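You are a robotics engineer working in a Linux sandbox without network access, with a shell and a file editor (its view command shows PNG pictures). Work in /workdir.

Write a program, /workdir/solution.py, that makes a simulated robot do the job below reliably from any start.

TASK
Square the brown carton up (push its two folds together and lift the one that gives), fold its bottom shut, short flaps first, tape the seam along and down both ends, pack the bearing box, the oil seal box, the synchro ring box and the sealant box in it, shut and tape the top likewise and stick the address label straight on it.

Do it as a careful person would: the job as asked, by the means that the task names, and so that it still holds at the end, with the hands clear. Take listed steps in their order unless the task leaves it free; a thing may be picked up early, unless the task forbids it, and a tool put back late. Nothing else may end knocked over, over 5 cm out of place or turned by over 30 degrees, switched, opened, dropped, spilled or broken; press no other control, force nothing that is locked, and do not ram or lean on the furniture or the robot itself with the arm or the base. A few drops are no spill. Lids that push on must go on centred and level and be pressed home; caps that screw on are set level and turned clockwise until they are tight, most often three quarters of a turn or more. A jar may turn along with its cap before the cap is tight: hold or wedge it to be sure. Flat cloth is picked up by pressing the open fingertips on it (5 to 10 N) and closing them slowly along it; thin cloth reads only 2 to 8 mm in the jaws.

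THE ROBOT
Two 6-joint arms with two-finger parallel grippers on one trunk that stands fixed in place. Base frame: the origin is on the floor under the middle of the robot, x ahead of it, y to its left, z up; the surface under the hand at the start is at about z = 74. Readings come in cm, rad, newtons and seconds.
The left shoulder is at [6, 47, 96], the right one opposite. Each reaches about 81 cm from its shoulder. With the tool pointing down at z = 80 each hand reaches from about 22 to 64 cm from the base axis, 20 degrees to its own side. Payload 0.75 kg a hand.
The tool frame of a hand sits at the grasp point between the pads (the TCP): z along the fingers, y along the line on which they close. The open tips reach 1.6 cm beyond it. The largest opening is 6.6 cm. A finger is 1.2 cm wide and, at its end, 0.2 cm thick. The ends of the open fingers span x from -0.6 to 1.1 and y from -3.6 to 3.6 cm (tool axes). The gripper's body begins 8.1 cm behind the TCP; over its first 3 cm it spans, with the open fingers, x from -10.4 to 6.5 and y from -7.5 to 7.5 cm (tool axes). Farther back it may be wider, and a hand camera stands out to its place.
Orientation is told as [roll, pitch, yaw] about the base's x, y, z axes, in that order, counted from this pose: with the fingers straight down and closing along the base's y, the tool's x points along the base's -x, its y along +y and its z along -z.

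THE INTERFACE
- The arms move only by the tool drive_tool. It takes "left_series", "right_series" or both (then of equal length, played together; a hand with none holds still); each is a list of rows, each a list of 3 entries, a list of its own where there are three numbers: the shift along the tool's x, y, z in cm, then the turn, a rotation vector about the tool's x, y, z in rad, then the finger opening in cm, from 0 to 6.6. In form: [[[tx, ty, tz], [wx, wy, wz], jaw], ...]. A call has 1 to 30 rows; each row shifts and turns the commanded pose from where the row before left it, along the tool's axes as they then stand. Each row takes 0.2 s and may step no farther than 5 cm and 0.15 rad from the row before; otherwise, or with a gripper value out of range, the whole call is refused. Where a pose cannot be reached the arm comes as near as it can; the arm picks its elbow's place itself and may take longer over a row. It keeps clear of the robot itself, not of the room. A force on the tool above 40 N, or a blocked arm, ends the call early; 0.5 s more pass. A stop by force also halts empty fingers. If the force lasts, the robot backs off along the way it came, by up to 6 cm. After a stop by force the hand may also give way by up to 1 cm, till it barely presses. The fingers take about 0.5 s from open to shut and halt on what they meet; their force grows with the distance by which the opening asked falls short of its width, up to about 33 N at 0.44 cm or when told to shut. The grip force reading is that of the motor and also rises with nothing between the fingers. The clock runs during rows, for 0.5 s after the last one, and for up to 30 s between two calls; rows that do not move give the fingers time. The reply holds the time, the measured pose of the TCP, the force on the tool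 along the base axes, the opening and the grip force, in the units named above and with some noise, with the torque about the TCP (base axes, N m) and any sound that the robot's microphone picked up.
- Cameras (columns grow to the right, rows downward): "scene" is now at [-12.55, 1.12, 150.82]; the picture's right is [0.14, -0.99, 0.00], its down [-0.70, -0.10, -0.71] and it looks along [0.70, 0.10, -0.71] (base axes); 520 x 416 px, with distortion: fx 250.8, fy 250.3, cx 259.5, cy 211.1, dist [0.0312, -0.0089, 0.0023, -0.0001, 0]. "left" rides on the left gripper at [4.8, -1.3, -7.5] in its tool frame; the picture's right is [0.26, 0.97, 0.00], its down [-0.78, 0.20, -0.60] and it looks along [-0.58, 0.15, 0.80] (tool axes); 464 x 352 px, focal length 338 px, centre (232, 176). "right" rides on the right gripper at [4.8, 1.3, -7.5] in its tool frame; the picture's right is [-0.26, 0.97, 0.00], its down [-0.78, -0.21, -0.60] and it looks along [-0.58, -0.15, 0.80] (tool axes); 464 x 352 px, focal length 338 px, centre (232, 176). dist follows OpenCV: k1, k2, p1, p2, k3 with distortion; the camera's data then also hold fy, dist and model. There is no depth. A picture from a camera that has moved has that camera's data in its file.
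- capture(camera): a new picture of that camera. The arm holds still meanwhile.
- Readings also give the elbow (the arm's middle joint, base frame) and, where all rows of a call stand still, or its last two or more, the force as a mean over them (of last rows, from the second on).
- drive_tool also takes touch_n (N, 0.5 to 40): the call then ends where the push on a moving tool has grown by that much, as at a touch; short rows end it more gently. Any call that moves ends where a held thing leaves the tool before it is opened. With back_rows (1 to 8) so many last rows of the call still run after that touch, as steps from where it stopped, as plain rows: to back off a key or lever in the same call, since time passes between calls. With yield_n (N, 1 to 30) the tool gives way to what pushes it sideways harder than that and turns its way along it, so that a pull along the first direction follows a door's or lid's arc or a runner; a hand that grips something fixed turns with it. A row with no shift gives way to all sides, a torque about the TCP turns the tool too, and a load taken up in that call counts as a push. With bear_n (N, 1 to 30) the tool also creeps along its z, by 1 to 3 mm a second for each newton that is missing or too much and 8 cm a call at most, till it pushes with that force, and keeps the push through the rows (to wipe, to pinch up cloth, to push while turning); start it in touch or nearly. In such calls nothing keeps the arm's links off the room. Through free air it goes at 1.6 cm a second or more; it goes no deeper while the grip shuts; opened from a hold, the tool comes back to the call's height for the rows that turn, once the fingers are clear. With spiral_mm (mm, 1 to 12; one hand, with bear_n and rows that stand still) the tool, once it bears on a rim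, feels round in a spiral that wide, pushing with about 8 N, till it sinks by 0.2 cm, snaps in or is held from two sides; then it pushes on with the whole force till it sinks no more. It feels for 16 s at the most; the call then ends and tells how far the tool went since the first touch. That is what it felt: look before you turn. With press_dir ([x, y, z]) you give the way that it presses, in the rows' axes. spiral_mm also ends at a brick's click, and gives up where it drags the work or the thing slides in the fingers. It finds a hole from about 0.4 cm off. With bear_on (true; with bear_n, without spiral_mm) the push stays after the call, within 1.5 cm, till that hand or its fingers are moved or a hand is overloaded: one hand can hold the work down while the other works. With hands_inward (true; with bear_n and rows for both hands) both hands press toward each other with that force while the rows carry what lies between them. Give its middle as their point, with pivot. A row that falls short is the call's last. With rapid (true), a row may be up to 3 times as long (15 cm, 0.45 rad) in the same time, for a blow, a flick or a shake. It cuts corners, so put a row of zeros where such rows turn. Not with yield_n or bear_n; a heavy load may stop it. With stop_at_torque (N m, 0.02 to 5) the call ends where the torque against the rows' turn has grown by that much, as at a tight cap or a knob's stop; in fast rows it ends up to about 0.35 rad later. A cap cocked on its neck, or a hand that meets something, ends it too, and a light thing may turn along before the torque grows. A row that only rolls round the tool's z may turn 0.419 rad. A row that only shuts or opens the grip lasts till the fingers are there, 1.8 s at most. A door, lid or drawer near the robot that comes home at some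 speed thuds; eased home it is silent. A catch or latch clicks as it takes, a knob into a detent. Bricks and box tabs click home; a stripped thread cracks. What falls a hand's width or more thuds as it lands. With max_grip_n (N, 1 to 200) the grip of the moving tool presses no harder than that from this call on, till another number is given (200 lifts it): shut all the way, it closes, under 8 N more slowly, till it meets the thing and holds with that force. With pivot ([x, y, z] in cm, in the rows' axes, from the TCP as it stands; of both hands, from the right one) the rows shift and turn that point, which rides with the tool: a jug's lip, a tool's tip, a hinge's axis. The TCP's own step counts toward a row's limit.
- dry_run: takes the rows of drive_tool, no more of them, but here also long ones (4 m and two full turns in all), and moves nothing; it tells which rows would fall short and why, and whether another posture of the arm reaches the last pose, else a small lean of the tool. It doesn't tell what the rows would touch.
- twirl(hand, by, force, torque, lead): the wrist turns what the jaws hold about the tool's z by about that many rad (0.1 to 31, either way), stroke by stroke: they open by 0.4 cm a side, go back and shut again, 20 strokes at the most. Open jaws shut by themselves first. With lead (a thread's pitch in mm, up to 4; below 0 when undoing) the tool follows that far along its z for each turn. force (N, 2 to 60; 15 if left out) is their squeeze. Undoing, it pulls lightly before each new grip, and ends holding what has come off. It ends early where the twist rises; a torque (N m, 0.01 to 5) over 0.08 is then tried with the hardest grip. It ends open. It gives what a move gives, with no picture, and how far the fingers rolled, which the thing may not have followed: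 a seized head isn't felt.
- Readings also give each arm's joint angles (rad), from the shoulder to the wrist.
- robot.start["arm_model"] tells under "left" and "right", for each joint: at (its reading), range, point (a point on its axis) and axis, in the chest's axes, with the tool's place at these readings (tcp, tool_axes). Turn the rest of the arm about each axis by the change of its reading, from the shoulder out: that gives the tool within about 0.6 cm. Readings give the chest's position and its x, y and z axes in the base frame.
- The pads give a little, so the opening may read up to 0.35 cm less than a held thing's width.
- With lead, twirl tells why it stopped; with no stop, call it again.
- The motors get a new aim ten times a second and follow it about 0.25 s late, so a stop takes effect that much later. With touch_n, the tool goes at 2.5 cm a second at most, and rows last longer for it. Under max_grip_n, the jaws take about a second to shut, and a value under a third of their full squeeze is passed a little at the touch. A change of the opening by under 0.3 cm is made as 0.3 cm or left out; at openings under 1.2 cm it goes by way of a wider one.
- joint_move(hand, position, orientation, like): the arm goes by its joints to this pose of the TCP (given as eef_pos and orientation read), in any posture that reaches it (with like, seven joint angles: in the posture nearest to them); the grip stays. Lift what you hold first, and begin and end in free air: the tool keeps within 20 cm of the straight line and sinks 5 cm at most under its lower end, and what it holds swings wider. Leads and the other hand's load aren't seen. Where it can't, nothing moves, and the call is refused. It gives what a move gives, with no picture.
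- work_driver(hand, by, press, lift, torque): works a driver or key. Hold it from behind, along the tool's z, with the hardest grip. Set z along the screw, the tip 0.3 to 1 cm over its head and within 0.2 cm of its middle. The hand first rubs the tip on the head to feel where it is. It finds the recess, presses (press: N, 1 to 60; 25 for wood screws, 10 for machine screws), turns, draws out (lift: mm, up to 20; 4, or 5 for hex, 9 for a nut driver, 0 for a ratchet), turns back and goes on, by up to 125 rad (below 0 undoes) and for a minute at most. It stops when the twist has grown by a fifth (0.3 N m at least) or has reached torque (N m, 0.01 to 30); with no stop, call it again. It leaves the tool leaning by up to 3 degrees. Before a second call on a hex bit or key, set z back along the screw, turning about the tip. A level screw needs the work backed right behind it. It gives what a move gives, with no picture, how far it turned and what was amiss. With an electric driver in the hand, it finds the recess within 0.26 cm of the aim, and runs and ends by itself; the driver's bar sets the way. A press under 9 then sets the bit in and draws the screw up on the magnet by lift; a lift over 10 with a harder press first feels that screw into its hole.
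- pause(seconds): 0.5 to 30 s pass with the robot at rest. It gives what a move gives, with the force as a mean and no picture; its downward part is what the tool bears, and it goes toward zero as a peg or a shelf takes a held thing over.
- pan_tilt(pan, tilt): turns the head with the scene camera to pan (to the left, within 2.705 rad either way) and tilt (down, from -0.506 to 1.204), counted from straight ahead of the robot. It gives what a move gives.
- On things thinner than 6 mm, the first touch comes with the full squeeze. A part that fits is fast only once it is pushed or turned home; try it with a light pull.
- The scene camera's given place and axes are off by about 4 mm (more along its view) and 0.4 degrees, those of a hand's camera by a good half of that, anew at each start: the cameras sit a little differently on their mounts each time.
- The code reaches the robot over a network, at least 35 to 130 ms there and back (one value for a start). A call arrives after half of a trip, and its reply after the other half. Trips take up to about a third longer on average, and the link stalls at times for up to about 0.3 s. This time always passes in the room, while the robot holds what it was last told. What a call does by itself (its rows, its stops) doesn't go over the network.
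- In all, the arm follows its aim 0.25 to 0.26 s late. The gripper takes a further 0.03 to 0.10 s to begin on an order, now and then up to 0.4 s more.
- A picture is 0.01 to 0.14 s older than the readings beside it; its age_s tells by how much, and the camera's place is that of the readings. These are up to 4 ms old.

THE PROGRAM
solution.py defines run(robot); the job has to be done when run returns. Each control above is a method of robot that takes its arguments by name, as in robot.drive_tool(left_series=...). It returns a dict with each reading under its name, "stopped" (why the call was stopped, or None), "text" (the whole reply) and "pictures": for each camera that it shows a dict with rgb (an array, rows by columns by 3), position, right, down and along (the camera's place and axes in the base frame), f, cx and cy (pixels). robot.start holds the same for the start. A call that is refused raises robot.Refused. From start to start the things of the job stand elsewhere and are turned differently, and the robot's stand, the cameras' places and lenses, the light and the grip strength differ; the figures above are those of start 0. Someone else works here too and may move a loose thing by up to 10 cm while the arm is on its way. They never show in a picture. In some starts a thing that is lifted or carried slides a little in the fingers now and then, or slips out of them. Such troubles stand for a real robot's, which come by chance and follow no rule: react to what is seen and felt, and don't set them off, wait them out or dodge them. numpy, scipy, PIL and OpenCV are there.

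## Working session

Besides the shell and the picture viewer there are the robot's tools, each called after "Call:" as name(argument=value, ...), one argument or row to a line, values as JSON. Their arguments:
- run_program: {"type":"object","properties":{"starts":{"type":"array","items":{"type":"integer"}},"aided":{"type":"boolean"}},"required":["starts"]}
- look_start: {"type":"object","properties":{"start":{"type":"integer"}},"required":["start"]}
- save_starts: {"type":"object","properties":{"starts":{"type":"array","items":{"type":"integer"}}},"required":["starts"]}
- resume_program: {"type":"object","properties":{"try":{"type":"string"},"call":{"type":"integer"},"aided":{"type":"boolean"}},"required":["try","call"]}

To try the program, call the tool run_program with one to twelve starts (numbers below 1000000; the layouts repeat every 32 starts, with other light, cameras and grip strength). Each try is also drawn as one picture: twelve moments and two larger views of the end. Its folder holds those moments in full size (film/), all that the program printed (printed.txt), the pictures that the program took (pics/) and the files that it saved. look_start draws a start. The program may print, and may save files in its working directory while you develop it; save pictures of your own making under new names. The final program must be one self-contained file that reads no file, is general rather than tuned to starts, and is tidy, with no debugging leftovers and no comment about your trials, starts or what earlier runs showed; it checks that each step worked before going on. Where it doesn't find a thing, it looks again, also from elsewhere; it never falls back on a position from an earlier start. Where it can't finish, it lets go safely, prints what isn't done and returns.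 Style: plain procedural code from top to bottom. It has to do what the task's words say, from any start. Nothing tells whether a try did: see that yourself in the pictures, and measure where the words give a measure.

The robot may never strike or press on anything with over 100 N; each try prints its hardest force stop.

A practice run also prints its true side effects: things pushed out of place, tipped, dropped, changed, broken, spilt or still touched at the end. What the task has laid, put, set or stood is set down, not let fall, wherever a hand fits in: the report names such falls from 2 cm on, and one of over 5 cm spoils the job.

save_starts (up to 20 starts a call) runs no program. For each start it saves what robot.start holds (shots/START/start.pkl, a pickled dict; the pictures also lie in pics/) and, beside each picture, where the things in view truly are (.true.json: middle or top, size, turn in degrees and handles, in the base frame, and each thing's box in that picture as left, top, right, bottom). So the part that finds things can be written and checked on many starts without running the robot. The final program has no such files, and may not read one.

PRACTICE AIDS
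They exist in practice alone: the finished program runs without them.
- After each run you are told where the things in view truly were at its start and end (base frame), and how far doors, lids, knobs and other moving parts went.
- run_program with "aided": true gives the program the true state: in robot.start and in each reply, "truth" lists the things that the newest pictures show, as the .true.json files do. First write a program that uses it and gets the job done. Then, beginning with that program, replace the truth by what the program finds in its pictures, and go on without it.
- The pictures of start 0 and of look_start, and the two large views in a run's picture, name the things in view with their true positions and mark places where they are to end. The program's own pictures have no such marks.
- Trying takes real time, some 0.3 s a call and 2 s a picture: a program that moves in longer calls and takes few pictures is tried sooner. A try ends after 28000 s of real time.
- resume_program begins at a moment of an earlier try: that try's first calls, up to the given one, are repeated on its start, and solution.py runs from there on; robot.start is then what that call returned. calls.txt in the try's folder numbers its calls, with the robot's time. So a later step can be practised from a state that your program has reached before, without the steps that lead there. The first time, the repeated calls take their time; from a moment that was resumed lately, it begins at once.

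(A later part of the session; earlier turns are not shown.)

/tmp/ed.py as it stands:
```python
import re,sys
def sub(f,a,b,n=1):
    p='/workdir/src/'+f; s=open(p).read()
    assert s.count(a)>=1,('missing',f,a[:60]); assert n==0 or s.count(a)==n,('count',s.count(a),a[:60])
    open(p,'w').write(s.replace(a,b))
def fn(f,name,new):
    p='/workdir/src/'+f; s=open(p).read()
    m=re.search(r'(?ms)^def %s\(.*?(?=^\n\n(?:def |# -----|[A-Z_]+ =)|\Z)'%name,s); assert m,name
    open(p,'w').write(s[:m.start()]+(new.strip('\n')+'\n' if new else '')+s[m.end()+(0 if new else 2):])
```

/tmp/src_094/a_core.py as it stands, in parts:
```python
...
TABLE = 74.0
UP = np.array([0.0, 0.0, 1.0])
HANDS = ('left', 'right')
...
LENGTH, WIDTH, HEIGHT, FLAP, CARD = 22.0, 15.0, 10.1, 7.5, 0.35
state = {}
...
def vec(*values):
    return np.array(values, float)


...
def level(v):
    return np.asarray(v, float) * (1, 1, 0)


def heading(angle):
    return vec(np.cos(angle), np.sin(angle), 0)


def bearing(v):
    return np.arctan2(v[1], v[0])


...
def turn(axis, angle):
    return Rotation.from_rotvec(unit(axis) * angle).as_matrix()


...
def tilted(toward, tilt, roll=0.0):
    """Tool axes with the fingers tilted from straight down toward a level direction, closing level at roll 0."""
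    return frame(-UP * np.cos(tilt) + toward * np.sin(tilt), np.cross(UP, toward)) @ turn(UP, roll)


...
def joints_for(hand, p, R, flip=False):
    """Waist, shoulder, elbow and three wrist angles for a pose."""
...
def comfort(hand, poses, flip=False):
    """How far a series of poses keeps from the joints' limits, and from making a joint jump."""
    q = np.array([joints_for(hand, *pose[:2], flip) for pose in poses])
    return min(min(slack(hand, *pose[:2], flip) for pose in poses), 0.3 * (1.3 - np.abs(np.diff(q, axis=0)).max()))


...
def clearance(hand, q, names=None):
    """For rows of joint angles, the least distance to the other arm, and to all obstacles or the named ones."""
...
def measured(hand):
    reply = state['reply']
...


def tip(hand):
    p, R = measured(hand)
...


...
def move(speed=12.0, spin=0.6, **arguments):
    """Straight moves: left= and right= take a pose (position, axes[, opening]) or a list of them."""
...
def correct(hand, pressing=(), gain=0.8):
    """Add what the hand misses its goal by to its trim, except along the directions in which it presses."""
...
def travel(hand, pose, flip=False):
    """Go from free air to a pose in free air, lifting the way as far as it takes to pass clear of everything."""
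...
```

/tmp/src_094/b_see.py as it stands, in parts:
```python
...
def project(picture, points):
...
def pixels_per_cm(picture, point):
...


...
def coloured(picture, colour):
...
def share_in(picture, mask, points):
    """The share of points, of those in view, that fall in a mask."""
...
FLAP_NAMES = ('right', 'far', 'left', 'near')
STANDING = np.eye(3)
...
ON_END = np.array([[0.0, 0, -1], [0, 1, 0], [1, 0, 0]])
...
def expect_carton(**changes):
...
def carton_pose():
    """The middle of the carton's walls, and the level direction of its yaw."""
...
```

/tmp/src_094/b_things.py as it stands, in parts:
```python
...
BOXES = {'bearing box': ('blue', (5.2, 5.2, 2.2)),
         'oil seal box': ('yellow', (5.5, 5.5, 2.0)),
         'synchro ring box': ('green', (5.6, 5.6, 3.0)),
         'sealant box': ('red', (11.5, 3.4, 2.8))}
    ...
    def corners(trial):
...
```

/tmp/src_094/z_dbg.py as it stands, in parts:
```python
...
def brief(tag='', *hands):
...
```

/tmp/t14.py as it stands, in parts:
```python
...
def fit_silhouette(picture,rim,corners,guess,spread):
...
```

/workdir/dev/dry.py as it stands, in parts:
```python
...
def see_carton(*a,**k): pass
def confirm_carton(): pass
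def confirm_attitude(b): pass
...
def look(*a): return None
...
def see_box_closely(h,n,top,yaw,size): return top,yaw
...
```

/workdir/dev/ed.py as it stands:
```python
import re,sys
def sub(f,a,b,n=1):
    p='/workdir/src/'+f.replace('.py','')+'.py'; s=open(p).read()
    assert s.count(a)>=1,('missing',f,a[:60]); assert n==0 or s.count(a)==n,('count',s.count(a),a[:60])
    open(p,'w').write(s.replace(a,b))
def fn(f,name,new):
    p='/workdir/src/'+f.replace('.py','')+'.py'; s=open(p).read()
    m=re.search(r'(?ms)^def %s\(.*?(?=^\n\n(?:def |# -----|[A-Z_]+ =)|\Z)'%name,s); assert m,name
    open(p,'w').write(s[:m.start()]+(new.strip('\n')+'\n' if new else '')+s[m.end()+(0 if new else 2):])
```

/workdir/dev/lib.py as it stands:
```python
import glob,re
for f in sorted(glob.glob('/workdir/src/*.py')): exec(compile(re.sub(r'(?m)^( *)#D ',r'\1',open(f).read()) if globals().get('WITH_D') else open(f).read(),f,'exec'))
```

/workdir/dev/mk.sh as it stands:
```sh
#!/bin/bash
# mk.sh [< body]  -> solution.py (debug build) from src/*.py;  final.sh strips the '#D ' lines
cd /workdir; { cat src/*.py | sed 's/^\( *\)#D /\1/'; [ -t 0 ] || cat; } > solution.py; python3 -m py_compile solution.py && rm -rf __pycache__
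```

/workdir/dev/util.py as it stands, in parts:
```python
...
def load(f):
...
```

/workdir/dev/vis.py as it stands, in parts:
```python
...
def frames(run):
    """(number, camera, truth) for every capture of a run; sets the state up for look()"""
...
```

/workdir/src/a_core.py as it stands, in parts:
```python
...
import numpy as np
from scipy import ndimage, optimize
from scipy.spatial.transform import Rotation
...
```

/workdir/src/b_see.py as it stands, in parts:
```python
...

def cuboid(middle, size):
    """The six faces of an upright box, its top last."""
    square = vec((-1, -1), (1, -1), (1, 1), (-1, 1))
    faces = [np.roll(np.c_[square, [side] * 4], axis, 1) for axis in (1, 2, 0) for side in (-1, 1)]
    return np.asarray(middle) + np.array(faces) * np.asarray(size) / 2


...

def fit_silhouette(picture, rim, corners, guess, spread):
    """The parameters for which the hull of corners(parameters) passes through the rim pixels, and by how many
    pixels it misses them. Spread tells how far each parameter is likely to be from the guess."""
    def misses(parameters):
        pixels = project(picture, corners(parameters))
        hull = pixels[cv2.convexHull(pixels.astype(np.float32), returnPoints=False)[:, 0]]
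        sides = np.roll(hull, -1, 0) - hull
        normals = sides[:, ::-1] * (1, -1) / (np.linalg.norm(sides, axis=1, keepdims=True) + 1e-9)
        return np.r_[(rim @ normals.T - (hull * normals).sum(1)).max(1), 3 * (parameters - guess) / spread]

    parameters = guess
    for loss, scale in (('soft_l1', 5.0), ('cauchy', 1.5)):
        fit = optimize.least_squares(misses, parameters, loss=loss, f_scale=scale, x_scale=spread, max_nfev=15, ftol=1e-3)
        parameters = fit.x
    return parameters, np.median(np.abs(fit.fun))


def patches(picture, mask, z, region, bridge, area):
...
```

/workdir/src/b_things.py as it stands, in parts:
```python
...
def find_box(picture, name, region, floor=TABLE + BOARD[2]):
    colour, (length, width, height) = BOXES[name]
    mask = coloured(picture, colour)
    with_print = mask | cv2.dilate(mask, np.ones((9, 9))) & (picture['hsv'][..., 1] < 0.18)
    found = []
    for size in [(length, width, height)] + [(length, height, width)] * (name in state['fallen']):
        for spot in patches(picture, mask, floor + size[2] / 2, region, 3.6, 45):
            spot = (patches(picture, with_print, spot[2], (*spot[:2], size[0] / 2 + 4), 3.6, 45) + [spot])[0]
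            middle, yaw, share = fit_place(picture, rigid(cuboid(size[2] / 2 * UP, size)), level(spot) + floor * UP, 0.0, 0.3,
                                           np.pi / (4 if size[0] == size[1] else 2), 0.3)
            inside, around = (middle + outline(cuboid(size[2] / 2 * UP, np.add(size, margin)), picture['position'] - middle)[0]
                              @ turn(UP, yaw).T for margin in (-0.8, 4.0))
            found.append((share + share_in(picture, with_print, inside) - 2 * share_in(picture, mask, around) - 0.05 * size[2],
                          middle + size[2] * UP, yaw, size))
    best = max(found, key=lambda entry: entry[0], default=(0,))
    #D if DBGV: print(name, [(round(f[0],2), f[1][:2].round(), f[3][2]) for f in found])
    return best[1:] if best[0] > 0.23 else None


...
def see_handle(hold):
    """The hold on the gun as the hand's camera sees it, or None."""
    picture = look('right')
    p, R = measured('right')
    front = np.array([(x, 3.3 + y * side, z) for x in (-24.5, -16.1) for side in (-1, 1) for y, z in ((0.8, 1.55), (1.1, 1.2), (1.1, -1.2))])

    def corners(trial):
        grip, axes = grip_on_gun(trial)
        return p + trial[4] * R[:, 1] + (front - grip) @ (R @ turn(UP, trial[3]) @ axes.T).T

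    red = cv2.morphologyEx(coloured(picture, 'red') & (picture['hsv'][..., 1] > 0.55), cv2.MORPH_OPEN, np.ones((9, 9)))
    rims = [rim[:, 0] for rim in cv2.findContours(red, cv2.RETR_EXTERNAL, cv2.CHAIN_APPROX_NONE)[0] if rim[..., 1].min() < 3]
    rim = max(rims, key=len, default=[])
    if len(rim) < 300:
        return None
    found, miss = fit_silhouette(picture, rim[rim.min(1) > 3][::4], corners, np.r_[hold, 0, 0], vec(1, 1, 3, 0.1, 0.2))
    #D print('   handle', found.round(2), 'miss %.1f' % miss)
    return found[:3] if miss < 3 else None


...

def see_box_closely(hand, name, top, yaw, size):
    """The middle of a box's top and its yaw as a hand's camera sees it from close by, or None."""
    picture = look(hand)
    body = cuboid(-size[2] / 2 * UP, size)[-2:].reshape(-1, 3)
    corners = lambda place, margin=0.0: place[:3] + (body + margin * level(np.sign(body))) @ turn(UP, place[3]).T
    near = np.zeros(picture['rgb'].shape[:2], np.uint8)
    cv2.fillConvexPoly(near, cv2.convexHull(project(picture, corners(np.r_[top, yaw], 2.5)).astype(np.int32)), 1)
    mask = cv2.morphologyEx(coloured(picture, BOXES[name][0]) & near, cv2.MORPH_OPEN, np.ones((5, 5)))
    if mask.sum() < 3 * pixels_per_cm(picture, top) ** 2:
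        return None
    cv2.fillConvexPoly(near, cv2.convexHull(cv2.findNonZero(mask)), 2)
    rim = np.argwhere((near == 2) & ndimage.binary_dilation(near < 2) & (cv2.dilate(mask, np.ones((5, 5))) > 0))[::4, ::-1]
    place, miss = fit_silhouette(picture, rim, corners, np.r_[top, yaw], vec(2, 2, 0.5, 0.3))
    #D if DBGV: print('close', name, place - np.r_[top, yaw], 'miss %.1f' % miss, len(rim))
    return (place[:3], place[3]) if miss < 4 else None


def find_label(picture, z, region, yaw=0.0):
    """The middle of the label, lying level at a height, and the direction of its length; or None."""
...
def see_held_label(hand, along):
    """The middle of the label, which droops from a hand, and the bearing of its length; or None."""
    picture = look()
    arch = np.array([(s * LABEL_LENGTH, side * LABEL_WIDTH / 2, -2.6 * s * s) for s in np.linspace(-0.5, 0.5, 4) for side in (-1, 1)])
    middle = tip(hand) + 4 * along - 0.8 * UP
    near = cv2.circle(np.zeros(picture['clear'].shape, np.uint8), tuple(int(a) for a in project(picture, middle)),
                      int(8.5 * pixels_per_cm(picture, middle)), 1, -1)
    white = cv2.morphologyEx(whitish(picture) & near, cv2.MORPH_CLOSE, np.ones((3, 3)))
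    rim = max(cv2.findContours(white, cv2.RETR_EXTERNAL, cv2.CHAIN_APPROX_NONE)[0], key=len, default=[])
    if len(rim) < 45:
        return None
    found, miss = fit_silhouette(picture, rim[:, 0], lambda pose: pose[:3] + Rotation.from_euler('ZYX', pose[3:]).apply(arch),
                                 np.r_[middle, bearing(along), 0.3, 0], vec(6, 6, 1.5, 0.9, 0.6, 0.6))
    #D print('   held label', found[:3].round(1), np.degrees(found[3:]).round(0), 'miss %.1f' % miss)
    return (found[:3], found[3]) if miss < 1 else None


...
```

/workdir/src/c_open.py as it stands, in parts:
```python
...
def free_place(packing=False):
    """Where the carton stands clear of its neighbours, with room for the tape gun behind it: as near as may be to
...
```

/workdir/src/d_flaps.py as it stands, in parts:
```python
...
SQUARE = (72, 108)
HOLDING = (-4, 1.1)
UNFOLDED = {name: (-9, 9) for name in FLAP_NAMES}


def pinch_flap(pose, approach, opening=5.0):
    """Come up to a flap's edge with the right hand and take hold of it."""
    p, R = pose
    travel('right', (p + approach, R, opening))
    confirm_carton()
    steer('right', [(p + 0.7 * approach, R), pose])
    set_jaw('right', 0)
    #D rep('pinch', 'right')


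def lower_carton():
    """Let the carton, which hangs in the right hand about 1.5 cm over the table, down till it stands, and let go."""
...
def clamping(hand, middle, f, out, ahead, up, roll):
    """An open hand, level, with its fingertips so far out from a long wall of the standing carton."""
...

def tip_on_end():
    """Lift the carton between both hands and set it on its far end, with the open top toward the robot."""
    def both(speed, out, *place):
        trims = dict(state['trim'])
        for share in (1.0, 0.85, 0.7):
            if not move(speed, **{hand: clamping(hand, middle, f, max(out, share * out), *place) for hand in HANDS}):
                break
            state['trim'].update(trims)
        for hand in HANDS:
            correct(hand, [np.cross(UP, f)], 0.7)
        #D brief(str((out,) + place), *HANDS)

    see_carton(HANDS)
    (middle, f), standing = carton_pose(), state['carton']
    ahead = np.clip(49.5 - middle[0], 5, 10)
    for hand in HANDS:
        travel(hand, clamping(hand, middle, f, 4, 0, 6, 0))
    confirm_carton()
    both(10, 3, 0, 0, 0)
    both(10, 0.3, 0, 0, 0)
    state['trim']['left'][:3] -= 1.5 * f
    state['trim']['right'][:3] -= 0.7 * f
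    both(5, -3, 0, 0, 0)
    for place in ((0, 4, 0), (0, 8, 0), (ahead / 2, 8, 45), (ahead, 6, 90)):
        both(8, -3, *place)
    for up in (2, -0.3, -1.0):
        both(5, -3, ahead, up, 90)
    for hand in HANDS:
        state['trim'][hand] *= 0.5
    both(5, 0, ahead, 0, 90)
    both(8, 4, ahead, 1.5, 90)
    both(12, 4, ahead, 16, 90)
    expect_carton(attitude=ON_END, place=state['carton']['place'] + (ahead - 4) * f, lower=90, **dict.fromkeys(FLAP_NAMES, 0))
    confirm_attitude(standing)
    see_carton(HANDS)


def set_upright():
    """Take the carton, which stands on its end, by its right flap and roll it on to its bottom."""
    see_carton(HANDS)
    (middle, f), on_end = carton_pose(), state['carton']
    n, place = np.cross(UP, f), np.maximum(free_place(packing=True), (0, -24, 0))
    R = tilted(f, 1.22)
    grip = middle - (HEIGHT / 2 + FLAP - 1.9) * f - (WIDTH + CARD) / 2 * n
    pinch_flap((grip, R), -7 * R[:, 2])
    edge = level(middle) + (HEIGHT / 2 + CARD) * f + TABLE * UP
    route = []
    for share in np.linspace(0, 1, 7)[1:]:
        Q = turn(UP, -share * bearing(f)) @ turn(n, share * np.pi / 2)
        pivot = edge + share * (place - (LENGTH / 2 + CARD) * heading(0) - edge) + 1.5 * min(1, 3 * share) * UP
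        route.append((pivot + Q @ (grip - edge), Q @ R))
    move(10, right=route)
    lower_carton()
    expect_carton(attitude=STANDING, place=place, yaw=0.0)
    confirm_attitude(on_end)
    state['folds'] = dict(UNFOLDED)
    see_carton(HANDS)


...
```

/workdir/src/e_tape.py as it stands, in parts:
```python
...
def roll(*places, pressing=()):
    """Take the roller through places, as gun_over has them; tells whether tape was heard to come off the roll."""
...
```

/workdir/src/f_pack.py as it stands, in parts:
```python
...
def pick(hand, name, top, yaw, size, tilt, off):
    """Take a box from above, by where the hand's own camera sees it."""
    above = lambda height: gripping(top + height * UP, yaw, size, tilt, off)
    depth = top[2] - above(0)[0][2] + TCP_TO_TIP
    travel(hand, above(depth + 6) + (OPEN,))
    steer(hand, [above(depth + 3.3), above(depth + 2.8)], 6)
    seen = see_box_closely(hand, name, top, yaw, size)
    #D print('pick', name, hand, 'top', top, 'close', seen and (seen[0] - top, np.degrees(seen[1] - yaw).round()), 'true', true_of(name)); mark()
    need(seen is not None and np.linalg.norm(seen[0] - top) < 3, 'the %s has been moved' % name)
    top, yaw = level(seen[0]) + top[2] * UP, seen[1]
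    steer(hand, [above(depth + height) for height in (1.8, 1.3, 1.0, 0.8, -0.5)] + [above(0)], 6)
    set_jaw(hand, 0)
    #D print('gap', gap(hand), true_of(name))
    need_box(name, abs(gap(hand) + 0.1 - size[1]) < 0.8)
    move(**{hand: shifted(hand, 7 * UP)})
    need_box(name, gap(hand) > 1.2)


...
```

```bash
cd /workdir; python3 - <<'E'
exec(open('/workdir/dev/ed.py').read())
fn('d_flaps','tip_on_end','''def tip_on_end():
    """Lift the carton between both hands and set it on its far end, with the open top toward the robot."""
    def both(speed, out, *place):
        trims = dict(state['trim'])
        for share in (1.0, 0.85, 0.7):
            if not move(speed, **{hand: clamping(hand, middle, f, max(out, share * out), *place) for hand in HANDS}):
                break
            state['trim'].update(trims)
        for hand in HANDS:
            correct(hand, [np.cross(UP, f)], 0.7)
        #D brief(str((round(out, 1),) + place), *HANDS)

    see_carton(HANDS)
    (middle, f), standing = carton_pose(), state['carton']
    ahead = np.clip(49.5 - middle[0], 5, 10)
    apart = lambda: (tip('left') - tip('right')) @ np.cross(UP, f)
    for hand in HANDS:
        travel(hand, clamping(hand, middle, f, 4, 0, 6, 0))
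    confirm_carton()
    both(10, 3, 0, 0, 0)
    both(10, 0.3, 0, 0, 0)
    state['trim']['left'][:3] += UP - 1.5 * f
    state['trim']['right'][:3] -= 0.7 * f
    both(5, -1.8, 0, 0, 0)
    clamp = np.clip((apart() - CLAMP_OVERLAP - WIDTH - 2 * CARD) / 2, -2.8, -1.6)
    for place in ((0, 0, 0), (0, 2.5, 0), (0, 5, 0), (0, 8, 0), (ahead / 2, 8, 45), *((ahead, up, 90) for up in (6, 2, -0.3, -1))):
        both(5, clamp, *place)
        if apart() < WIDTH - 1.5:
            break
    for hand in HANDS:
        state['trim'][hand] *= 0.5
    for speed, out, up in ((5, 0, 0.5), (8, 4, 2), (12, 4, 16)):
        both(speed, out, place[0], max(up, place[1]), place[2])
    expect_carton(attitude=ON_END, place=state['carton']['place'] + (ahead - 4) * f, lower=90, **dict.fromkeys(FLAP_NAMES, 0))
    confirm_attitude(standing)
    see_carton(HANDS)
''')
sub('d_flaps',"HOLDING = (-4, 1.1)\n","HOLDING = (-4, 1.1)\nCLAMP_OVERLAP = 4.9\n")
fn('d_flaps','set_upright','''def rolling_upright(tilt, place):
    """Poses that come up to the right flap of the carton on its end, at a tilt, and roll it on to its bottom at a place."""
    middle, f = carton_pose()
    n, R = np.cross(UP, f), tilted(f, tilt)
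    grip = middle - (HEIGHT / 2 + FLAP - 1.9) * f - (WIDTH + CARD) / 2 * n
    edge = level(middle) + (HEIGHT / 2 + CARD) * f + TABLE * UP
    route = [(grip - 6.5 * R[:, 2], R)]
    for share in np.linspace(0, 1, 7):
        Q = turn(UP, -share * bearing(f)) @ turn(n, share * np.pi / 2)
        pivot = edge + share * (place - (LENGTH / 2 + CARD) * heading(0) - edge) + 1.5 * min(1, 3 * share) * UP
        route.append((pivot + Q @ (grip - edge), Q @ R))
    return route


def set_upright():
    """Take the carton, which stands on its end, by its right flap and roll it on to its bottom."""
    def merit(way):
        route = rolling_upright(way[0], place)
        room = clearance('right', joints_for('right', *route[0]), ['robot base'])[0]
        return min(comfort('right', route, way[1]), 0.1 * room, 0.12) - 0.1 * abs(way[0] - 1.22) - 0.02 * way[1]

    see_carton(HANDS)
    on_end, place = state['carton'], np.maximum(free_place(packing=True), (0, -24, 0))
    tilt, flip = max(((tilt, flip) for tilt in np.arange(0.74, 1.5, 0.12) for flip in (False, True)), key=merit)
    #D print('tilt', tilt, flip, merit((tilt, flip)))
    route = rolling_upright(tilt, place)
    pinch_flap(route[1], route[0][0] - route[1][0], flip=flip)
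    move(10, right=route[2:])
    lower_carton()
    expect_carton(attitude=STANDING, place=place, yaw=0.0)
    confirm_attitude(on_end)
    state['folds'] = dict(UNFOLDED)
    see_carton(HANDS)
''')
sub('d_flaps',"def pinch_flap(pose, approach, opening=5.0):","def pinch_flap(pose, approach, opening=5.0, flip=False):")
sub('d_flaps',"travel('right', (p + approach, R, opening))","travel('right', (p + approach, R, opening), flip)")
E
dev/mk.sh </dev/null; cat dev/vis.py | head -20; cat > /tmp/t21.py <<'E'
exec(open('/workdir/dev/vis.py').read())
D=pickle.load(open('/workdir/runs/094_start32/log.pkl','rb'))
n=[v for k,v in D['marks'].items() if k.startswith('6')][0]
state.update(D['log'][n])
for y in (-11,-18):
  for yaw in (-0.5,-0.25,0,0.25,0.5):
    o=[]
    for x in (34,37,40,43,46,50):
        expect_carton(attitude=ON_END, place=vec(x,y,74), yaw=yaw, lower=90, **dict.fromkeys(FLAP_NAMES, 0))
        place=vec(39,-21,74)
        def merit(way):
            route = rolling_upright(way[0], place)
            room = clearance('right', joints_for('right', *route[0]), ['robot base'])[0]
            return min(comfort('right', route, way[1]), 0.1 * room, 0.12) - 0.1 * abs(way[0] - 1.22) - 0.02 * way[1]
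        w=max(((tilt, flip) for tilt in np.arange(0.74, 1.5, 0.12) for flip in (False, True)), key=merit)
        o.append('%.2f %d %5.2f'%(w[0],w[1],merit(w)))
    print(y,yaw,' | '.join(o))
E
python3 /tmp/t21.py
```

```text
WITH_D=globals().get("WITH_D");exec(open("/workdir/dev/lib.py").read())
import json,time,sys
sys.path.insert(0,'/workdir/dev'); from layouts import things, flatpose
class Still:
    def __init__(s,pics): s.pics=pics
    def capture(s,camera): return {'pictures':s.pics}
    def pan_tilt(s,**k): return state['reply']
def shot(s):
    d=pickle.load(open('/workdir/shots/%d/start.pkl'%s,'rb')); r=Still(d['pictures']); r.start=d; begin(r); return things(s)
LOGS={}
def frames(run):
    """(number, camera, truth) for every capture of a run; sets the state up for look()"""
    d=glob.glob('/workdir/runs/%s'%(run if run.endswith('/') else run+'*'))[0]; D=pickle.load(open(d+'/log.pkl','rb')); reply=None
    files=sorted((f for f in glob.glob(d+'/pics/*.png') if '/000_' not in f),key=lambda f:int(f.split('/')[-1].split('_')[0])); caps=[c for c in D['calls'] if c[1]=='capture']
    k=0
    for n,name,aim,args,out,*_ in D["calls"]:
        if 'left_eef_pos' in out: reply=out
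        if name=='capture':
            f=files[k]; k+=1; assert args['camera'] in f,(f,n)
            if reply is None: continue
-11 -0.5 1.10 0  0.11 | 1.10 0  0.11 | 1.10 0  0.11 | 1.10 0  0.11 | 1.22 0  0.11 | 1.22 0  0.12
-11 -0.25 1.10 0  0.11 | 1.10 0  0.11 | 1.10 0  0.11 | 1.10 0  0.11 | 1.10 0  0.11 | 1.22 0  0.12
-11 0 1.10 0  0.11 | 1.10 0  0.11 | 1.10 0  0.11 | 1.10 0  0.11 | 1.22 0  0.12 | 1.22 0  0.12
-11 0.25 1.10 0  0.11 | 1.10 0  0.11 | 1.10 0  0.11 | 1.22 0  0.11 | 1.22 0  0.11 | 1.10 0  0.10
-11 0.5 1.10 0  0.03 | 1.10 0  0.03 | 1.10 0  0.02 | 1.10 0 -0.01 | 1.10 0 -0.04 | 1.10 0 -0.06
-18 -0.5 1.10 0  0.11 | 1.10 0  0.11 | 1.10 0  0.11 | 1.10 0  0.11 | 1.22 0  0.11 | 1.22 0  0.12
-18 -0.25 1.10 0  0.11 | 1.10 0  0.11 | 1.10 0  0.11 | 1.10 0  0.11 | 1.10 0  0.11 | 1.22 0  0.12
-18 0 1.10 0  0.11 | 1.10 0  0.11 | 1.10 0  0.11 | 1.10 0  0.11 | 1.22 0  0.12 | 1.22 0  0.12
-18 0.25 0.98 0  0.06 | 0.98 0  0.05 | 1.10 0  0.04 | 1.10 0  0.06 | 1.10 0  0.05 | 1.10 0  0.02
-18 0.5 0.98 0 -0.09 | 1.10 0 -0.08 | 1.10 0 -0.09 | 1.10 0 -0.16 | 0.74 0 -0.62 | 0.74 0 -0.47
```

```bash
cd /workdir; python3 - <<'E'
exec(open('/workdir/dev/ed.py').read())
fn('d_flaps','set_upright','''def set_upright():
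    """Take the carton, which stands on its end, by its right flap and roll it on to its bottom."""
    see_carton(HANDS)
    on_end, place = state['carton'], np.maximum(free_place(packing=True), (0, -24, 0))
    tilt = max((1.22, 1.1, 0.98), key=lambda tilt: min(comfort('right', rolling_upright(tilt, place)), 0.06))
    #D print('tilt', tilt, comfort('right', rolling_upright(tilt, place)))
    route = rolling_upright(tilt, place)
    pinch_flap(route[1], route[0][0] - route[1][0])
    move(10, right=route[2:])
    lower_carton()
    expect_carton(attitude=STANDING, place=place, yaw=0.0)
    confirm_attitude(on_end)
    state['folds'] = dict(UNFOLDED)
    see_carton(HANDS)
''')
sub('d_flaps',"def pinch_flap(pose, approach, opening=5.0, flip=False):","def pinch_flap(pose, approach, opening=5.0):")
sub('d_flaps',"travel('right', (p + approach, R, opening), flip)","travel('right', (p + approach, R, opening))")
E
dev/mk.sh </dev/null; cat > /tmp/t21.py <<'E'
exec(open('/workdir/dev/vis.py').read())
D=pickle.load(open('/workdir/runs/094_start32/log.pkl','rb'))
n=[v for k,v in D['marks'].items() if k.startswith('6')][0]
state.update(D['log'][n])
for y in (-11,-18):
  for yaw in (-0.25,0,0.25):
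    o=[]
    for x in (34,37,40,43,46,50):
        expect_carton(attitude=ON_END, place=vec(x,y,74), yaw=yaw, lower=90, **dict.fromkeys(FLAP_NAMES, 0))
        place=vec(39,-21,74)
        tilt = max((1.22, 1.1, 0.98), key=lambda tilt: min(comfort('right', rolling_upright(tilt, place)), 0.06))
        r=rolling_upright(tilt, place)
        o.append('%.2f %5.2f %4.1f'%(tilt,comfort('right',r),clearance('right', joints_for('right', *r[0]), ['robot base'])[0]))
    print(y,yaw,' | '.join(o))
E
python3 /tmp/t21.py; cat /tmp/t14.py; cat /tmp/t6.py; ls dev
```

```text
-11 -0.25 1.22  0.22  1.0 | 1.22  0.23  1.0 | 1.22  0.23  1.0 | 1.22  0.23  1.0 | 1.22  0.23  1.0 | 1.22  0.23  3.1
-11 0 1.22  0.22  1.0 | 1.22  0.21  1.0 | 1.22  0.21  1.0 | 1.22  0.20  1.0 | 1.22  0.19  1.3 | 1.22  0.18  4.0
-11 0.25 1.22  0.09  1.0 | 1.22  0.09  1.0 | 1.22  0.10  1.0 | 1.22  0.11  1.2 | 1.22  0.11  3.0 | 1.22  0.09  6.5
-18 -0.25 1.22  0.21  1.0 | 1.22  0.21  1.0 | 1.22  0.21  1.0 | 1.22  0.21  1.0 | 1.22  0.21  1.0 | 1.22  0.21  3.1
-18 0 1.22  0.10  1.0 | 1.22  0.10  1.0 | 1.22  0.11  1.0 | 1.22  0.13  1.0 | 1.22  0.15  1.3 | 1.22  0.14  4.0
-18 0.25 0.98  0.09  4.8 | 0.98  0.07  4.8 | 1.10  0.06  2.9 | 1.10  0.07  3.1 | 1.10  0.06  4.5 | 1.10  0.04  7.5
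WITH_D=True
exec(open('/workdir/dev/vis.py').read())
import re
DBGV=False
ims=[]
_fs=fit_silhouette
def fit_silhouette(picture,rim,corners,guess,spread):
    p,miss=_fs(picture,rim,corners,guess,spread)
    im=picture['rgb'].copy()
    for q in rim: cv2.circle(im,(int(q[0]),int(q[1])),1,(0,255,255),-1)
    for par,col in((guess,(0,0,255)),(p,(255,0,255))):
        cv2.polylines(im,[cv2.convexHull(project(picture,corners(par)).astype(np.int32))],True,col,1)
    cv2.putText(im,'%s %.1f'%(tag,miss),(3,14),0,.5,(255,255,0),1); ims.append(im)
    return p,miss
for s in map(int,sys.argv[2:]):
    run='094_start%d/'%s
    picks=re.findall(r'pick (.*? box) (left|right) top \[(.*?)\] close',open('/workdir/runs/%sout.txt'%run).read())
    D=pickle.load(open('/workdir/runs/%slog.pkl'%run,'rb')); a=[v for k,v in D['marks'].items() if k.startswith('8 ')]
    if not a: continue
    b=([v for k,v in D['marks'].items() if k.startswith('12 ')]+[9999])[0]
    for n,c,T in frames(run):
        if a[0]<n<b and c!='scene' and tip(c)[2]<84 and picks:
            name,hand,top=picks.pop(0); top=np.array(top.split(),float); assert hand==c
            if sys.argv[1] not in name: continue
            R=measured(c)[1]; yaw=bearing(R[:,0]); tag='%d %d'%(s,n)
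            got=see_box_closely(c,name,top,yaw,BOXES[name][1])
            print(s,n,name,c,got and ((got[0]-top).round(1),np.degrees(got[1]-yaw).round()),'true',(vec(*T[name]['centre'])-top)[:2].round(1) if name in T else None)
sheet([cv2.resize(i,None,fx=.75,fy=.75) for i in ims[:16]],4)
exec(open('/workdir/dev/vis.py').read())
def see_held_label(hand, along):
    picture = look()
    guess = np.r_[tip(hand) + 4 * along - 0.5 * UP, bearing(along), 0.3, 0.0]
    def corners(p):
        arch = np.array([(x, y, -0.02 * x * x) for x in np.linspace(-0.5, 0.5, 4) * (LABEL_LENGTH-0.1) for y in (-LABEL_WIDTH / 2, LABEL_WIDTH / 2)])
        return p[:3] + arch @ Rotation.from_euler('ZYX', p[3:]).as_matrix().T
    near = np.zeros(picture['clear'].shape, np.uint8)
    cv2.circle(near, tuple(int(a) for a in project(picture, guess[:3])), int(8.5 * pixels_per_cm(picture, guess[:3])), 1, -1)
    white = cv2.morphologyEx(whitish(picture) & near, cv2.MORPH_CLOSE, np.ones((3, 3)))
    rim = max(cv2.findContours(white, cv2.RETR_EXTERNAL, cv2.CHAIN_APPROX_NONE)[0], key=cv2.contourArea, default=[])
    if len(rim) < 50: return None
    found, miss = fit_silhouette(picture, rim[:, 0], corners, guess, vec(6, 6, 2, 0.9, 0.6, 0.6))
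    def model(p):
        c = corners(p)[[0,2,4,6,7,5,3,1,0]]
        return joined(line(a, b, 6) for a, b in zip(c, c[1:]))
    f2, share = fit_edges(picture, model, found, vec(0.5,0.5,0.3,0.06,0.08,0.08), (1.0, 0.5))
    return found, miss, f2, share, corners(f2), picture
ims=[]
for s in (1,4,6,28):
    D=pickle.load(open('/workdir/runs/093_start%d/log.pkl'%s,'rb'))
    hand='right' if s==28 else 'left'
    for n,cam,T in frames('093_start%d/'%s):
        if cam!='scene' or n<20 or n>31: continue
        t=tip(hand)
        L=[c for c in D['calls'] if c[0]<=n and 'truth' in c[4]]
        tr=[x for c in L for x in c[4]['truth'] if x['name']=='address label'][-1]
        f,miss,f2,share,c,pic=see_held_label(hand, heading(0.12))
        print(s,n,'true',tr['centre'],tr['yaw']+90,tr['tilt'],'| sil',f[:3].round(1),np.degrees(f[3:]).round(0),'%.1f'%miss,'| edge',f2[:3].round(1),np.degrees(f2[3:]).round(0),'%.2f'%share)
        for droop in (0.3,):
            face=cuboid((0, 0, 0), (LABEL_LENGTH-0.1, LABEL_WIDTH, 0))[-1:]@turn((0,1,0),droop).T
            m,a,sh=fit_place(pic,rigid(face,.7),t+4.5*heading(.12)-1.0*UP,.12,3.0,.4,.5)
            print('      droop',droop,m.round(1),np.degrees(a).round(1),'%.2f'%sh)
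        ims.append(draw(pic,c,t+vec(4,0,-1),32,320,'%d %d'%(s,n)))
sheet(ims,4)
base0.py
calls.py
cam.py
core.py
dbg.py
dry.py
ed.py
fake.py
fitk.py
layouts.py
lib.py
mk.sh
mont.py
o.sh
plans.py
plot.py
stiff.py
util.py
vis.py
x1.py
```

```bash
cd /workdir; cat > /tmp/t22.py <<'E'
WITH_D=True
exec(open('/workdir/dev/vis.py').read())
import re
DBGV=False
errs=[]
for s in map(int,sys.argv[1:]):
    run='094_start%d/'%s
    picks=re.findall(r'pick (.*? box) (left|right) top \[(.*?)\] close',open('/workdir/runs/%sout.txt'%run).read())
    D=pickle.load(open('/workdir/runs/%slog.pkl'%run,'rb')); a=[v for k,v in D['marks'].items() if k.startswith('8 ')]
    if not a: continue
    b=([v for k,v in D['marks'].items() if k.startswith('12 ')]+[9999])[0]; o=[]
    for n,c,T in frames(run):
        if a[0]<n<b and c!='scene' and tip(c)[2]<84 and picks:
            name,hand,top=picks.pop(0); top=np.array(top.split(),float); assert hand==c
            R=measured(c)[1]; yaw=bearing(R[:,0]); tag='%d %d'%(s,n)
            got=see_box_closely(c,name,top,yaw,BOXES[name][1])
            o.append(name[:3]+c[0]+(' %.1f %.1f %.1f %.0f'%(*(got[0]-top),np.degrees(got[1]-yaw)) if got else ' None'))
    print(s,' | '.join(o))
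E
python3 /tmp/t22.py 32 33 34 38 41 44 52 55 63 > /tmp/old22.txt
python3 - <<'E'
exec(open('/workdir/dev/ed.py').read())
sub('d_flaps',"""    see_carton(HANDS)
    on_end, place = state['carton'], np.maximum(free_place(packing=True), (0, -24, 0))
    tilt = max((1.22, 1.1, 0.98), key=lambda tilt: min(comfort('right', rolling_upright(tilt, place)), 0.06))
    #D print('tilt', tilt, comfort('right', rolling_upright(tilt, place)))
    route = rolling_upright(tilt, place)
""","""    room = lambda route: clearance('right', joints_for('right', *route[0]), ['robot base'])[0]
    see_carton(HANDS)
    on_end, place = state['carton'], np.maximum(free_place(packing=True), (0, -24, 0))
    route = max((rolling_upright(tilt, place) for tilt in (1.22, 1.1, 0.98)),
                key=lambda route: min(comfort('right', route), 0.05 * room(route), 0.06))
    #D print('tilt %.2f comfort %.2f' % (np.arccos(-route[0][1][2, 2]), comfort('right', route)))
""")
fn('b_see','fit_silhouette','''def fit_silhouette(picture, rim, corners, guess, spread):
    """The parameters for which the hull of corners(parameters) passes through the rim pixels, and by how many
    pixels it misses them. Spread tells how far each parameter is likely to be from the guess."""
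    def misses(parameters, tolerance):
        pixels = project(picture, corners(parameters))
        hull = pixels[cv2.convexHull(pixels.astype(np.float32), returnPoints=False)[:, 0]]
        sides = np.roll(hull, -1, 0) - hull
        normals = sides[:, ::-1] * (1, -1) / (np.linalg.norm(sides, axis=1, keepdims=True) + 1e-9)
        outside = (rim @ normals.T - (hull * normals).sum(1)).max(1) / tolerance
        return np.r_[tolerance * np.sign(outside) * np.sqrt(np.log1p(outside ** 2)), 3 * (parameters - guess) / spread]

    parameters = guess
    for tolerance in (30.0, 6.0, 1.5):
        fit = optimize.least_squares(misses, parameters, x_scale=spread, max_nfev=15, ftol=1e-3, args=(tolerance,))
        parameters = fit.x
    return parameters, np.median(np.abs(misses(parameters, 99.0)[:len(rim)]))
''')
sub('b_things',"""    cv2.fillConvexPoly(near, cv2.convexHull(cv2.findNonZero(mask)), 2)
    rim = np.argwhere((near == 2) & ndimage.binary_dilation(near < 2) & (cv2.dilate(mask, np.ones((5, 5))) > 0))[::4, ::-1]
""","""    hull = cv2.fillConvexPoly(np.zeros_like(mask), cv2.convexHull(cv2.findNonZero(mask)), 1)
    rim = contours(hull)[0][::4]
    rim = rim[(cv2.dilate(mask, np.ones((5, 5)))[rim[:, 1], rim[:, 0]] > 0) & (np.minimum(rim, mask.shape[::-1] - rim).min(1) > 3)]
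    if len(rim) < 20:
        return None
""")
sub('b_things',"rims = [rim[:, 0] for rim in cv2.findContours(red, cv2.RETR_EXTERNAL, cv2.CHAIN_APPROX_NONE)[0] if rim[..., 1].min() < 3]\n    rim = max(rims, key=len, default=[])","rim = max((rim for rim in contours(red) if rim[:, 1].min() < 3), key=len, default=[])")
sub('b_things',"rim = max(cv2.findContours(white, cv2.RETR_EXTERNAL, cv2.CHAIN_APPROX_NONE)[0], key=len, default=[])","rim = max(contours(white), key=len, default=[])")
sub('b_things',"fit_silhouette(picture, rim[:, 0], lambda","fit_silhouette(picture, rim, lambda")
sub('b_see',"def cuboid(middle, size):",'''def contours(mask):
    return [rim[:, 0] for rim in cv2.findContours(mask, cv2.RETR_EXTERNAL, cv2.CHAIN_APPROX_NONE)[0]]


def cuboid(middle, size):''')
sub('a_core',"from scipy import ndimage, optimize","from scipy import optimize")
sub('b_things',"""    found = []
    for size in [(length""","""    others = np.max([coloured(picture, other_colour) for other_colour, _ in BOXES.values() if other_colour != colour], 0) > mask
    found = []
    for size in [(length""")
sub('b_things',"""            found.append((share + share_in(picture, with_print, inside) - 2 * share_in(picture, mask, around) - 0.05 * size[2],
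                          middle + size[2] * UP, yaw, size))""","""            wrong = share_in(picture, mask, around) + share_in(picture, others, inside)
            found.append((share + share_in(picture, with_print, inside) - 2 * wrong - 0.05 * size[2], middle + size[2] * UP, yaw, size))""")
E
grep -n ndimage src/*.py; dev/mk.sh </dev/null; cat dev/lib.py | head -12; python3 /tmp/t22.py 32 33 34 38 41 44 52 55 63 > /tmp/new22.txt; paste -d'\n' /tmp/old22.txt /tmp/new22.txt
```

```text
import glob,re
for f in sorted(glob.glob('/workdir/src/*.py')): exec(compile(re.sub(r'(?m)^( *)#D ',r'\1',open(f).read()) if globals().get('WITH_D') else open(f).read(),f,'exec'))
32 beal -0.3 -1.1 -0.4 3 | bear 0.0 0.5 -0.2 -3 | oill -0.2 -1.2 0.2 8 | oilr -0.3 0.8 -0.6 -3 | synl -0.0 -0.9 -0.1 4 | synr -0.1 0.5 -0.0 -3 | seal 0.3 -1.1 0.2 6 | sear -0.3 -0.1 -0.0 -3
32 beal -0.2 -1.1 -0.3 3 | bear 0.0 0.5 -0.2 -3 | oill -0.2 -1.2 0.1 7 | oilr -0.3 0.8 -0.6 -4 | synl -0.1 -0.8 -0.3 3 | synr -0.1 0.5 -0.0 -3 | seal 0.3 -1.2 0.0 6 | sear -0.3 -0.2 0.1 -2
33 beal -1.4 7.6 0.1 3 | beal -0.6 0.2 -1.0 -1 | bear -0.4 1.3 -0.5 -0 | bear -0.3 1.4 -0.2 -5 | oill -0.5 0.0 -0.6 0 | oilr 0.1 0.8 -0.4 -1 | synl -0.3 0.2 -0.7 3 | synr -0.3 0.8 -0.1 -1 | synr -0.2 0.9 -0.1 -0 | seal -0.8 -0.3 -0.3 3 | sear -0.4 0.5 0.0 1
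33 beal -1.4 2.6 -0.3 3 | beal -0.5 0.1 -0.7 -3 | bear -0.4 1.3 -0.5 0 | bear -0.3 1.4 -0.2 -5 | oill -0.5 -0.0 -0.5 -0 | oilr 0.1 0.8 -0.3 -1 | synl -0.4 0.3 -0.8 -0 | synr -0.3 0.8 -0.2 -1 | synr -0.2 0.9 -0.1 -0 | seal -0.8 -0.6 0.0 2 | sear -0.4 0.5 -0.0 1
34 beal -0.1 -0.7 -0.3 -3 | bear 0.2 0.8 -0.0 6 | oill 0.4 -0.6 -0.2 -3 | oilr -0.0 0.8 0.0 4 | synl 0.3 -1.0 -0.2 -3 | synr -0.1 0.7 0.2 5 | seal -0.2 -0.7 -0.1 -4 | sear -0.5 0.4 0.0 4
34 beal -0.1 -0.7 -0.3 -3 | bear 0.2 0.7 0.1 7 | oill 0.4 -0.7 -0.2 -3 | oilr -0.0 0.8 0.0 4 | synl 0.3 -0.9 -0.3 -4 | synr -0.1 0.7 0.2 6 | seal -0.3 -0.8 0.1 -5 | sear -0.3 -0.0 0.6 4
38 beal -0.4 -0.3 -0.4 -4 | bear -0.1 0.6 -0.2 2 | oill -0.3 -0.5 -0.0 -3 | oilr -0.4 0.7 -0.0 2 | synl -0.2 -0.3 -0.3 -3 | synr -0.1 0.6 -0.1 0 | seal -0.1 -0.4 0.1 -3 | sear -0.6 0.1 -0.0 1
38 beal -0.3 -0.3 -0.4 -4 | bear -0.1 0.6 -0.2 2 | oill -0.3 -0.5 0.0 -3 | oilr -0.4 0.7 -0.0 2 | synl -0.2 -0.3 -0.3 -3 | synr -0.1 0.6 -0.1 0 | seal -0.1 -0.4 -0.0 -3 | sear -0.7 0.2 0.1 1
41 beal 0.2 0.0 -0.4 -2 | bear -0.6 -0.5 0.0 -5 | oilr None | oilr None | oilr None | oilr None
41 beal 0.2 0.0 -0.5 -2 | bear -0.6 -0.5 -0.0 -5 | oilr None | oilr None | oilr None | oilr None
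44 bear 0.3 -0.6 0.4 -1 | oill -0.5 -0.7 -0.1 4 | oilr 0.1 -1.2 0.7 -3 | synl 0.5 -0.7 -0.2 3 | synr 0.2 -1.0 0.7 -3 | seal -0.4 -0.5 0.1 0 | sear 0.1 -1.6 1.0 -1
44 bear 0.4 -0.6 0.4 -0 | oill -0.5 -0.7 -0.0 3 | oilr 0.1 -1.3 0.8 -3 | synl 0.5 -0.7 -0.1 3 | synr 0.2 -1.1 0.8 -2 | seal -0.4 -0.5 -0.0 0 | sear 0.1 -1.5 0.9 -1
52 beal 0.4 -0.3 -0.4 -5 | bear 0.1 -0.1 -0.3 -6 | oill -0.1 -0.2 -0.2 -3 | oilr 0.2 -0.1 -0.5 -4 | synl 1.3 -0.8 -1.2 -3 | synr 0.1 -0.0 -0.3 -3 | seal 2.5 -4.4 0.1 -5 | seal 2.5 -4.3 0.0 -5 | sear -0.3 -0.3 -0.0 -3
52 beal 0.4 -0.3 -0.4 -4 | bear 0.1 -0.1 -0.3 -6 | oill -0.1 -0.2 -0.2 -2 | oilr 0.2 -0.1 -0.5 -4 | synl 1.2 -0.8 -1.1 -3 | synr 0.1 -0.0 -0.3 -3 | seal 0.3 -0.7 -0.1 -4 | seal 0.3 -0.7 -0.1 -5 | sear -0.3 -0.3 0.0 -3
55 beal -0.4 -0.1 -0.4 -1 | bear 0.2 -0.1 0.2 -3 | oill None | oill -0.1 -0.4 -0.1 2 | oilr -0.0 0.3 0.0 -2 | synr -0.1 -0.1 -0.0 -2 | sear 0.1 0.3 -0.1 -0
55 beal -0.4 -0.1 -0.4 -1 | bear 0.2 -0.1 0.2 -3 | oill None | oill -0.1 -0.4 -0.1 2 | oilr -0.0 0.3 0.0 -2 | synr -0.1 -0.1 -0.0 -2 | sear -0.2 0.2 0.3 -0
63 beal -0.1 -0.3 -0.7 1 | bear -0.0 -0.5 -0.2 2 | oill 0.0 -0.5 -0.7 1 | oilr 0.0 -0.5 0.0 1 | synl 0.2 -0.5 -0.6 0 | synl 0.1 -0.5 -0.7 0 | synr -0.1 -0.6 -0.0 -1 | seal 1.3 -5.0 0.1 0 | seal 1.5 -5.0 0.1 1 | seal 1.4 -5.0 0.1 0 | seal 1.4 -5.0 0.1 0
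63 beal -0.1 -0.3 -0.7 1 | bear -0.0 -0.5 -0.1 2 | oill -0.0 -0.6 -0.5 1 | oilr 0.0 -0.5 0.0 1 | synl 0.2 -0.6 -0.6 2 | synl 0.1 -0.6 -0.6 2 | synr -0.1 -0.5 -0.1 -1 | seal -0.3 -1.2 -0.5 1 | seal -0.2 -1.2 -0.4 1 | seal -0.3 -1.1 -0.5 1 | seal -0.2 -1.2 -0.5 1
```

```bash
cd /workdir; python3 - <<'E'
exec(open('/workdir/dev/ed.py').read())
fn('b_things','see_box_closely','''def see_box_closely(hand, name, top, yaw, size):
    """The middle of a box's top and its yaw as a hand's camera sees it from close by, or None."""
    picture = look(hand)
    body = cuboid(-size[2] / 2 * UP, size)[-2:].reshape(-1, 3)
    corners = lambda place, margin=0.0: place[:3] + (body + margin * level(np.sign(body))) @ turn(UP, place[3]).T
    filled = lambda pixels: cv2.fillConvexPoly(np.zeros(picture['clear'].shape, np.uint8), cv2.convexHull(pixels.astype(np.int32)), 1)
    place = np.r_[top, yaw]
    for _ in range(2):
        mask = coloured(picture, BOXES[name][0]) & filled(project(picture, corners(place, 2.5)))
        mask = cv2.morphologyEx(mask, cv2.MORPH_OPEN, np.ones((5, 5)))
        if mask.sum() < 3 * pixels_per_cm(picture, top) ** 2:
            return None
        rim = contours(filled(cv2.findNonZero(mask)))[0][::4]
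        rim = rim[(cv2.dilate(mask, np.ones((5, 5)))[rim[:, 1], rim[:, 0]] > 0) & (np.minimum(rim, mask.shape[::-1] - rim).min(1) > 3)]
        place, miss = fit_silhouette(picture, rim, corners, np.r_[place[:2], top[2], yaw], vec(2, 2, 0.5, 0.3))
    #D if DBGV: print('close', name, place - np.r_[top, yaw], 'miss %.1f' % miss, len(rim))
    return (place[:3], place[3]) if len(rim) > 20 and miss < 4 else None
''')
sub('f_pack',"np.linalg.norm(seen[0] - top) < 3,","np.linalg.norm(level(seen[0] - top)) < 2.6,")
E
dev/mk.sh </dev/null;  python3 /tmp/t22.py 33 44 52 63; cat /tmp/t13.py | head -30; grep -n "bearing box" runs/094_start33/out.txt | head -4 | cut -c1-220
```

```text
33 beal -1.4 2.6 -0.4 3 | beal -0.5 0.1 -0.7 -3 | bear -0.4 1.3 -0.5 0 | bear -0.3 1.4 -0.2 -5 | oill -0.5 -0.0 -0.5 -0 | oilr 0.1 0.8 -0.3 -1 | synl -0.4 0.3 -0.9 -0 | synr -0.3 0.8 -0.2 -1 | synr -0.2 0.9 -0.1 -0 | seal -0.8 -0.6 0.0 2 | sear -0.4 0.5 -0.0 1
44 bear 0.4 -0.6 0.4 -0 | oill -0.5 -0.7 -0.0 3 | oilr 0.1 -1.3 0.8 -3 | synl 0.5 -0.7 -0.1 3 | synr 0.2 -1.1 0.8 -2 | seal -0.4 -0.5 -0.0 0 | sear 0.1 -1.5 0.9 -1
52 beal 0.4 -0.3 -0.4 -4 | bear 0.1 -0.1 -0.3 -6 | oill -0.1 -0.2 -0.2 -2 | oilr 0.2 -0.1 -0.5 -4 | synl 1.2 -0.8 -1.1 -3 | synr 0.1 -0.0 -0.3 -3 | seal 0.3 -0.7 -0.1 -4 | seal 0.3 -0.7 -0.1 -5 | sear -0.3 -0.3 0.0 -3
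63 beal -0.1 -0.3 -0.7 1 | bear -0.0 -0.5 -0.1 2 | oill -0.0 -0.6 -0.5 1 | oilr 0.0 -0.5 0.0 1 | synl 0.2 -0.6 -0.6 2 | synl 0.1 -0.6 -0.6 2 | synr -0.1 -0.5 -0.1 -1 | seal -0.3 -1.2 -0.5 1 | seal -0.2 -1.2 -0.4 1 | seal -0.3 -1.1 -0.5 1 | seal -0.2 -1.2 -0.5 1
WITH_D=True
exec(open('/workdir/dev/vis.py').read())
DBGV=True
def callof(run,pat):
    D=pickle.load(open('/workdir/runs/%slog.pkl'%run,'rb'))
    return [v for k,v in D['marks'].items() if k.startswith(pat)][0]
ims=[]
for run in ('094_start41/','094_start55/'):
    a=callof(run,'9 '); k=0
    for n,c,T in frames(run):
        if n>a and c=='scene':
            pic=look(); print(n,loose_box(pic,'oil seal box'),T['oil seal box']['centre'],[(k,T[k]['centre']) for k in BOXES if k in T])
            m=coloured(pic,'yellow'); im=pic['rgb'].copy(); im[m>0]=(255,0,255)
            ims+=[cv2.resize(x[110:286,140:372],(696,528),interpolation=cv2.INTER_NEAREST) for x in (im,)]
            print(state['white balance'])
            break
sheet(ims,2)
136:MARK 8 packing the bearing box call 362 t 476 cpu 30
137:bearing box [42.09 18.52 77.1 ] (5.2, 5.2, 2.2) right ease -0.35
139:pick bearing box left top [42.09 18.52 77.1 ] close (array([-1.4 ,  7.59,  0.14]), 3.0) true ([41.4, 25.4, 76.0], -2.0, 0)
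140:Once more, as the bearing box has been moved
```

```bash
cd /workdir; sed -i 's/def fit_silhouette(picture,rim,corners,guess,spread):/def fit_silhouette(picture,rim,corners,guess,spread):/' /tmp/t14.py; python3 /tmp/t14.py bearing 33 | cut -c1-200; tail -12 dev/vis.py
```

```text
33 369 bearing box left (array([-1.4,  2.6, -0.4]), 3.0) true [-0.7  6.9]
33 378 bearing box left (array([-0.5,  0.1, -0.7]), -3.0) true [-0. -0.]
33 404 bearing box right (array([-0.4,  1.3, -0.5]), 0.0) true [-0.1  0.1]
33 425 bearing box right (array([-0.3,  1.4, -0.2]), -5.0) true [-0.1  0.2]
            pic=json.load(open(f[:-3]+'json')); pic={a:np.array(b) if isinstance(b,list) else b for a,b in pic.items()}; pic['rgb']=cv2.imread(f)[...,::-1].copy()
            r=Still({args['camera']:pic}); r.start=reply; begin(r)
            if n in D['log']: state.update({a:b for a,b in D['log'][n].items() if a not in('reply',)})
            yield n,args['camera'],{t['name'].replace('brown carton ',''):t for t in out.get('truth',[])}
def draw(pic,pts,centre,h=60,size=400,text=''):
    u,v=project(pic,centre).astype(int); im=np.pad(pic['rgb'],((300,300),(300,300),(0,0)))[v+300-h:v+300+h,u+300-h:u+300+h]
    im=cv2.resize(im,(size,size),interpolation=cv2.INTER_CUBIC); k=size/2/h
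    for p in (project(pic,pts).reshape(-1,2)-(u-h,v-h)+.5)*k: cv2.circle(im,(int(p[0]),int(p[1])),1,(0,255,255),-1)
    cv2.putText(im,text,(3,14),0,.45,(255,0,255),1); return im
def sheet(ims,cols=4,out='/workdir/pics/a.png'):
    ims=list(ims)+[ims[0]*0]*(-len(ims)%cols)
    cv2.imwrite(out,np.vstack([np.hstack(ims[i:i+cols]) for i in range(0,len(ims),cols)])[...,::-1])
```

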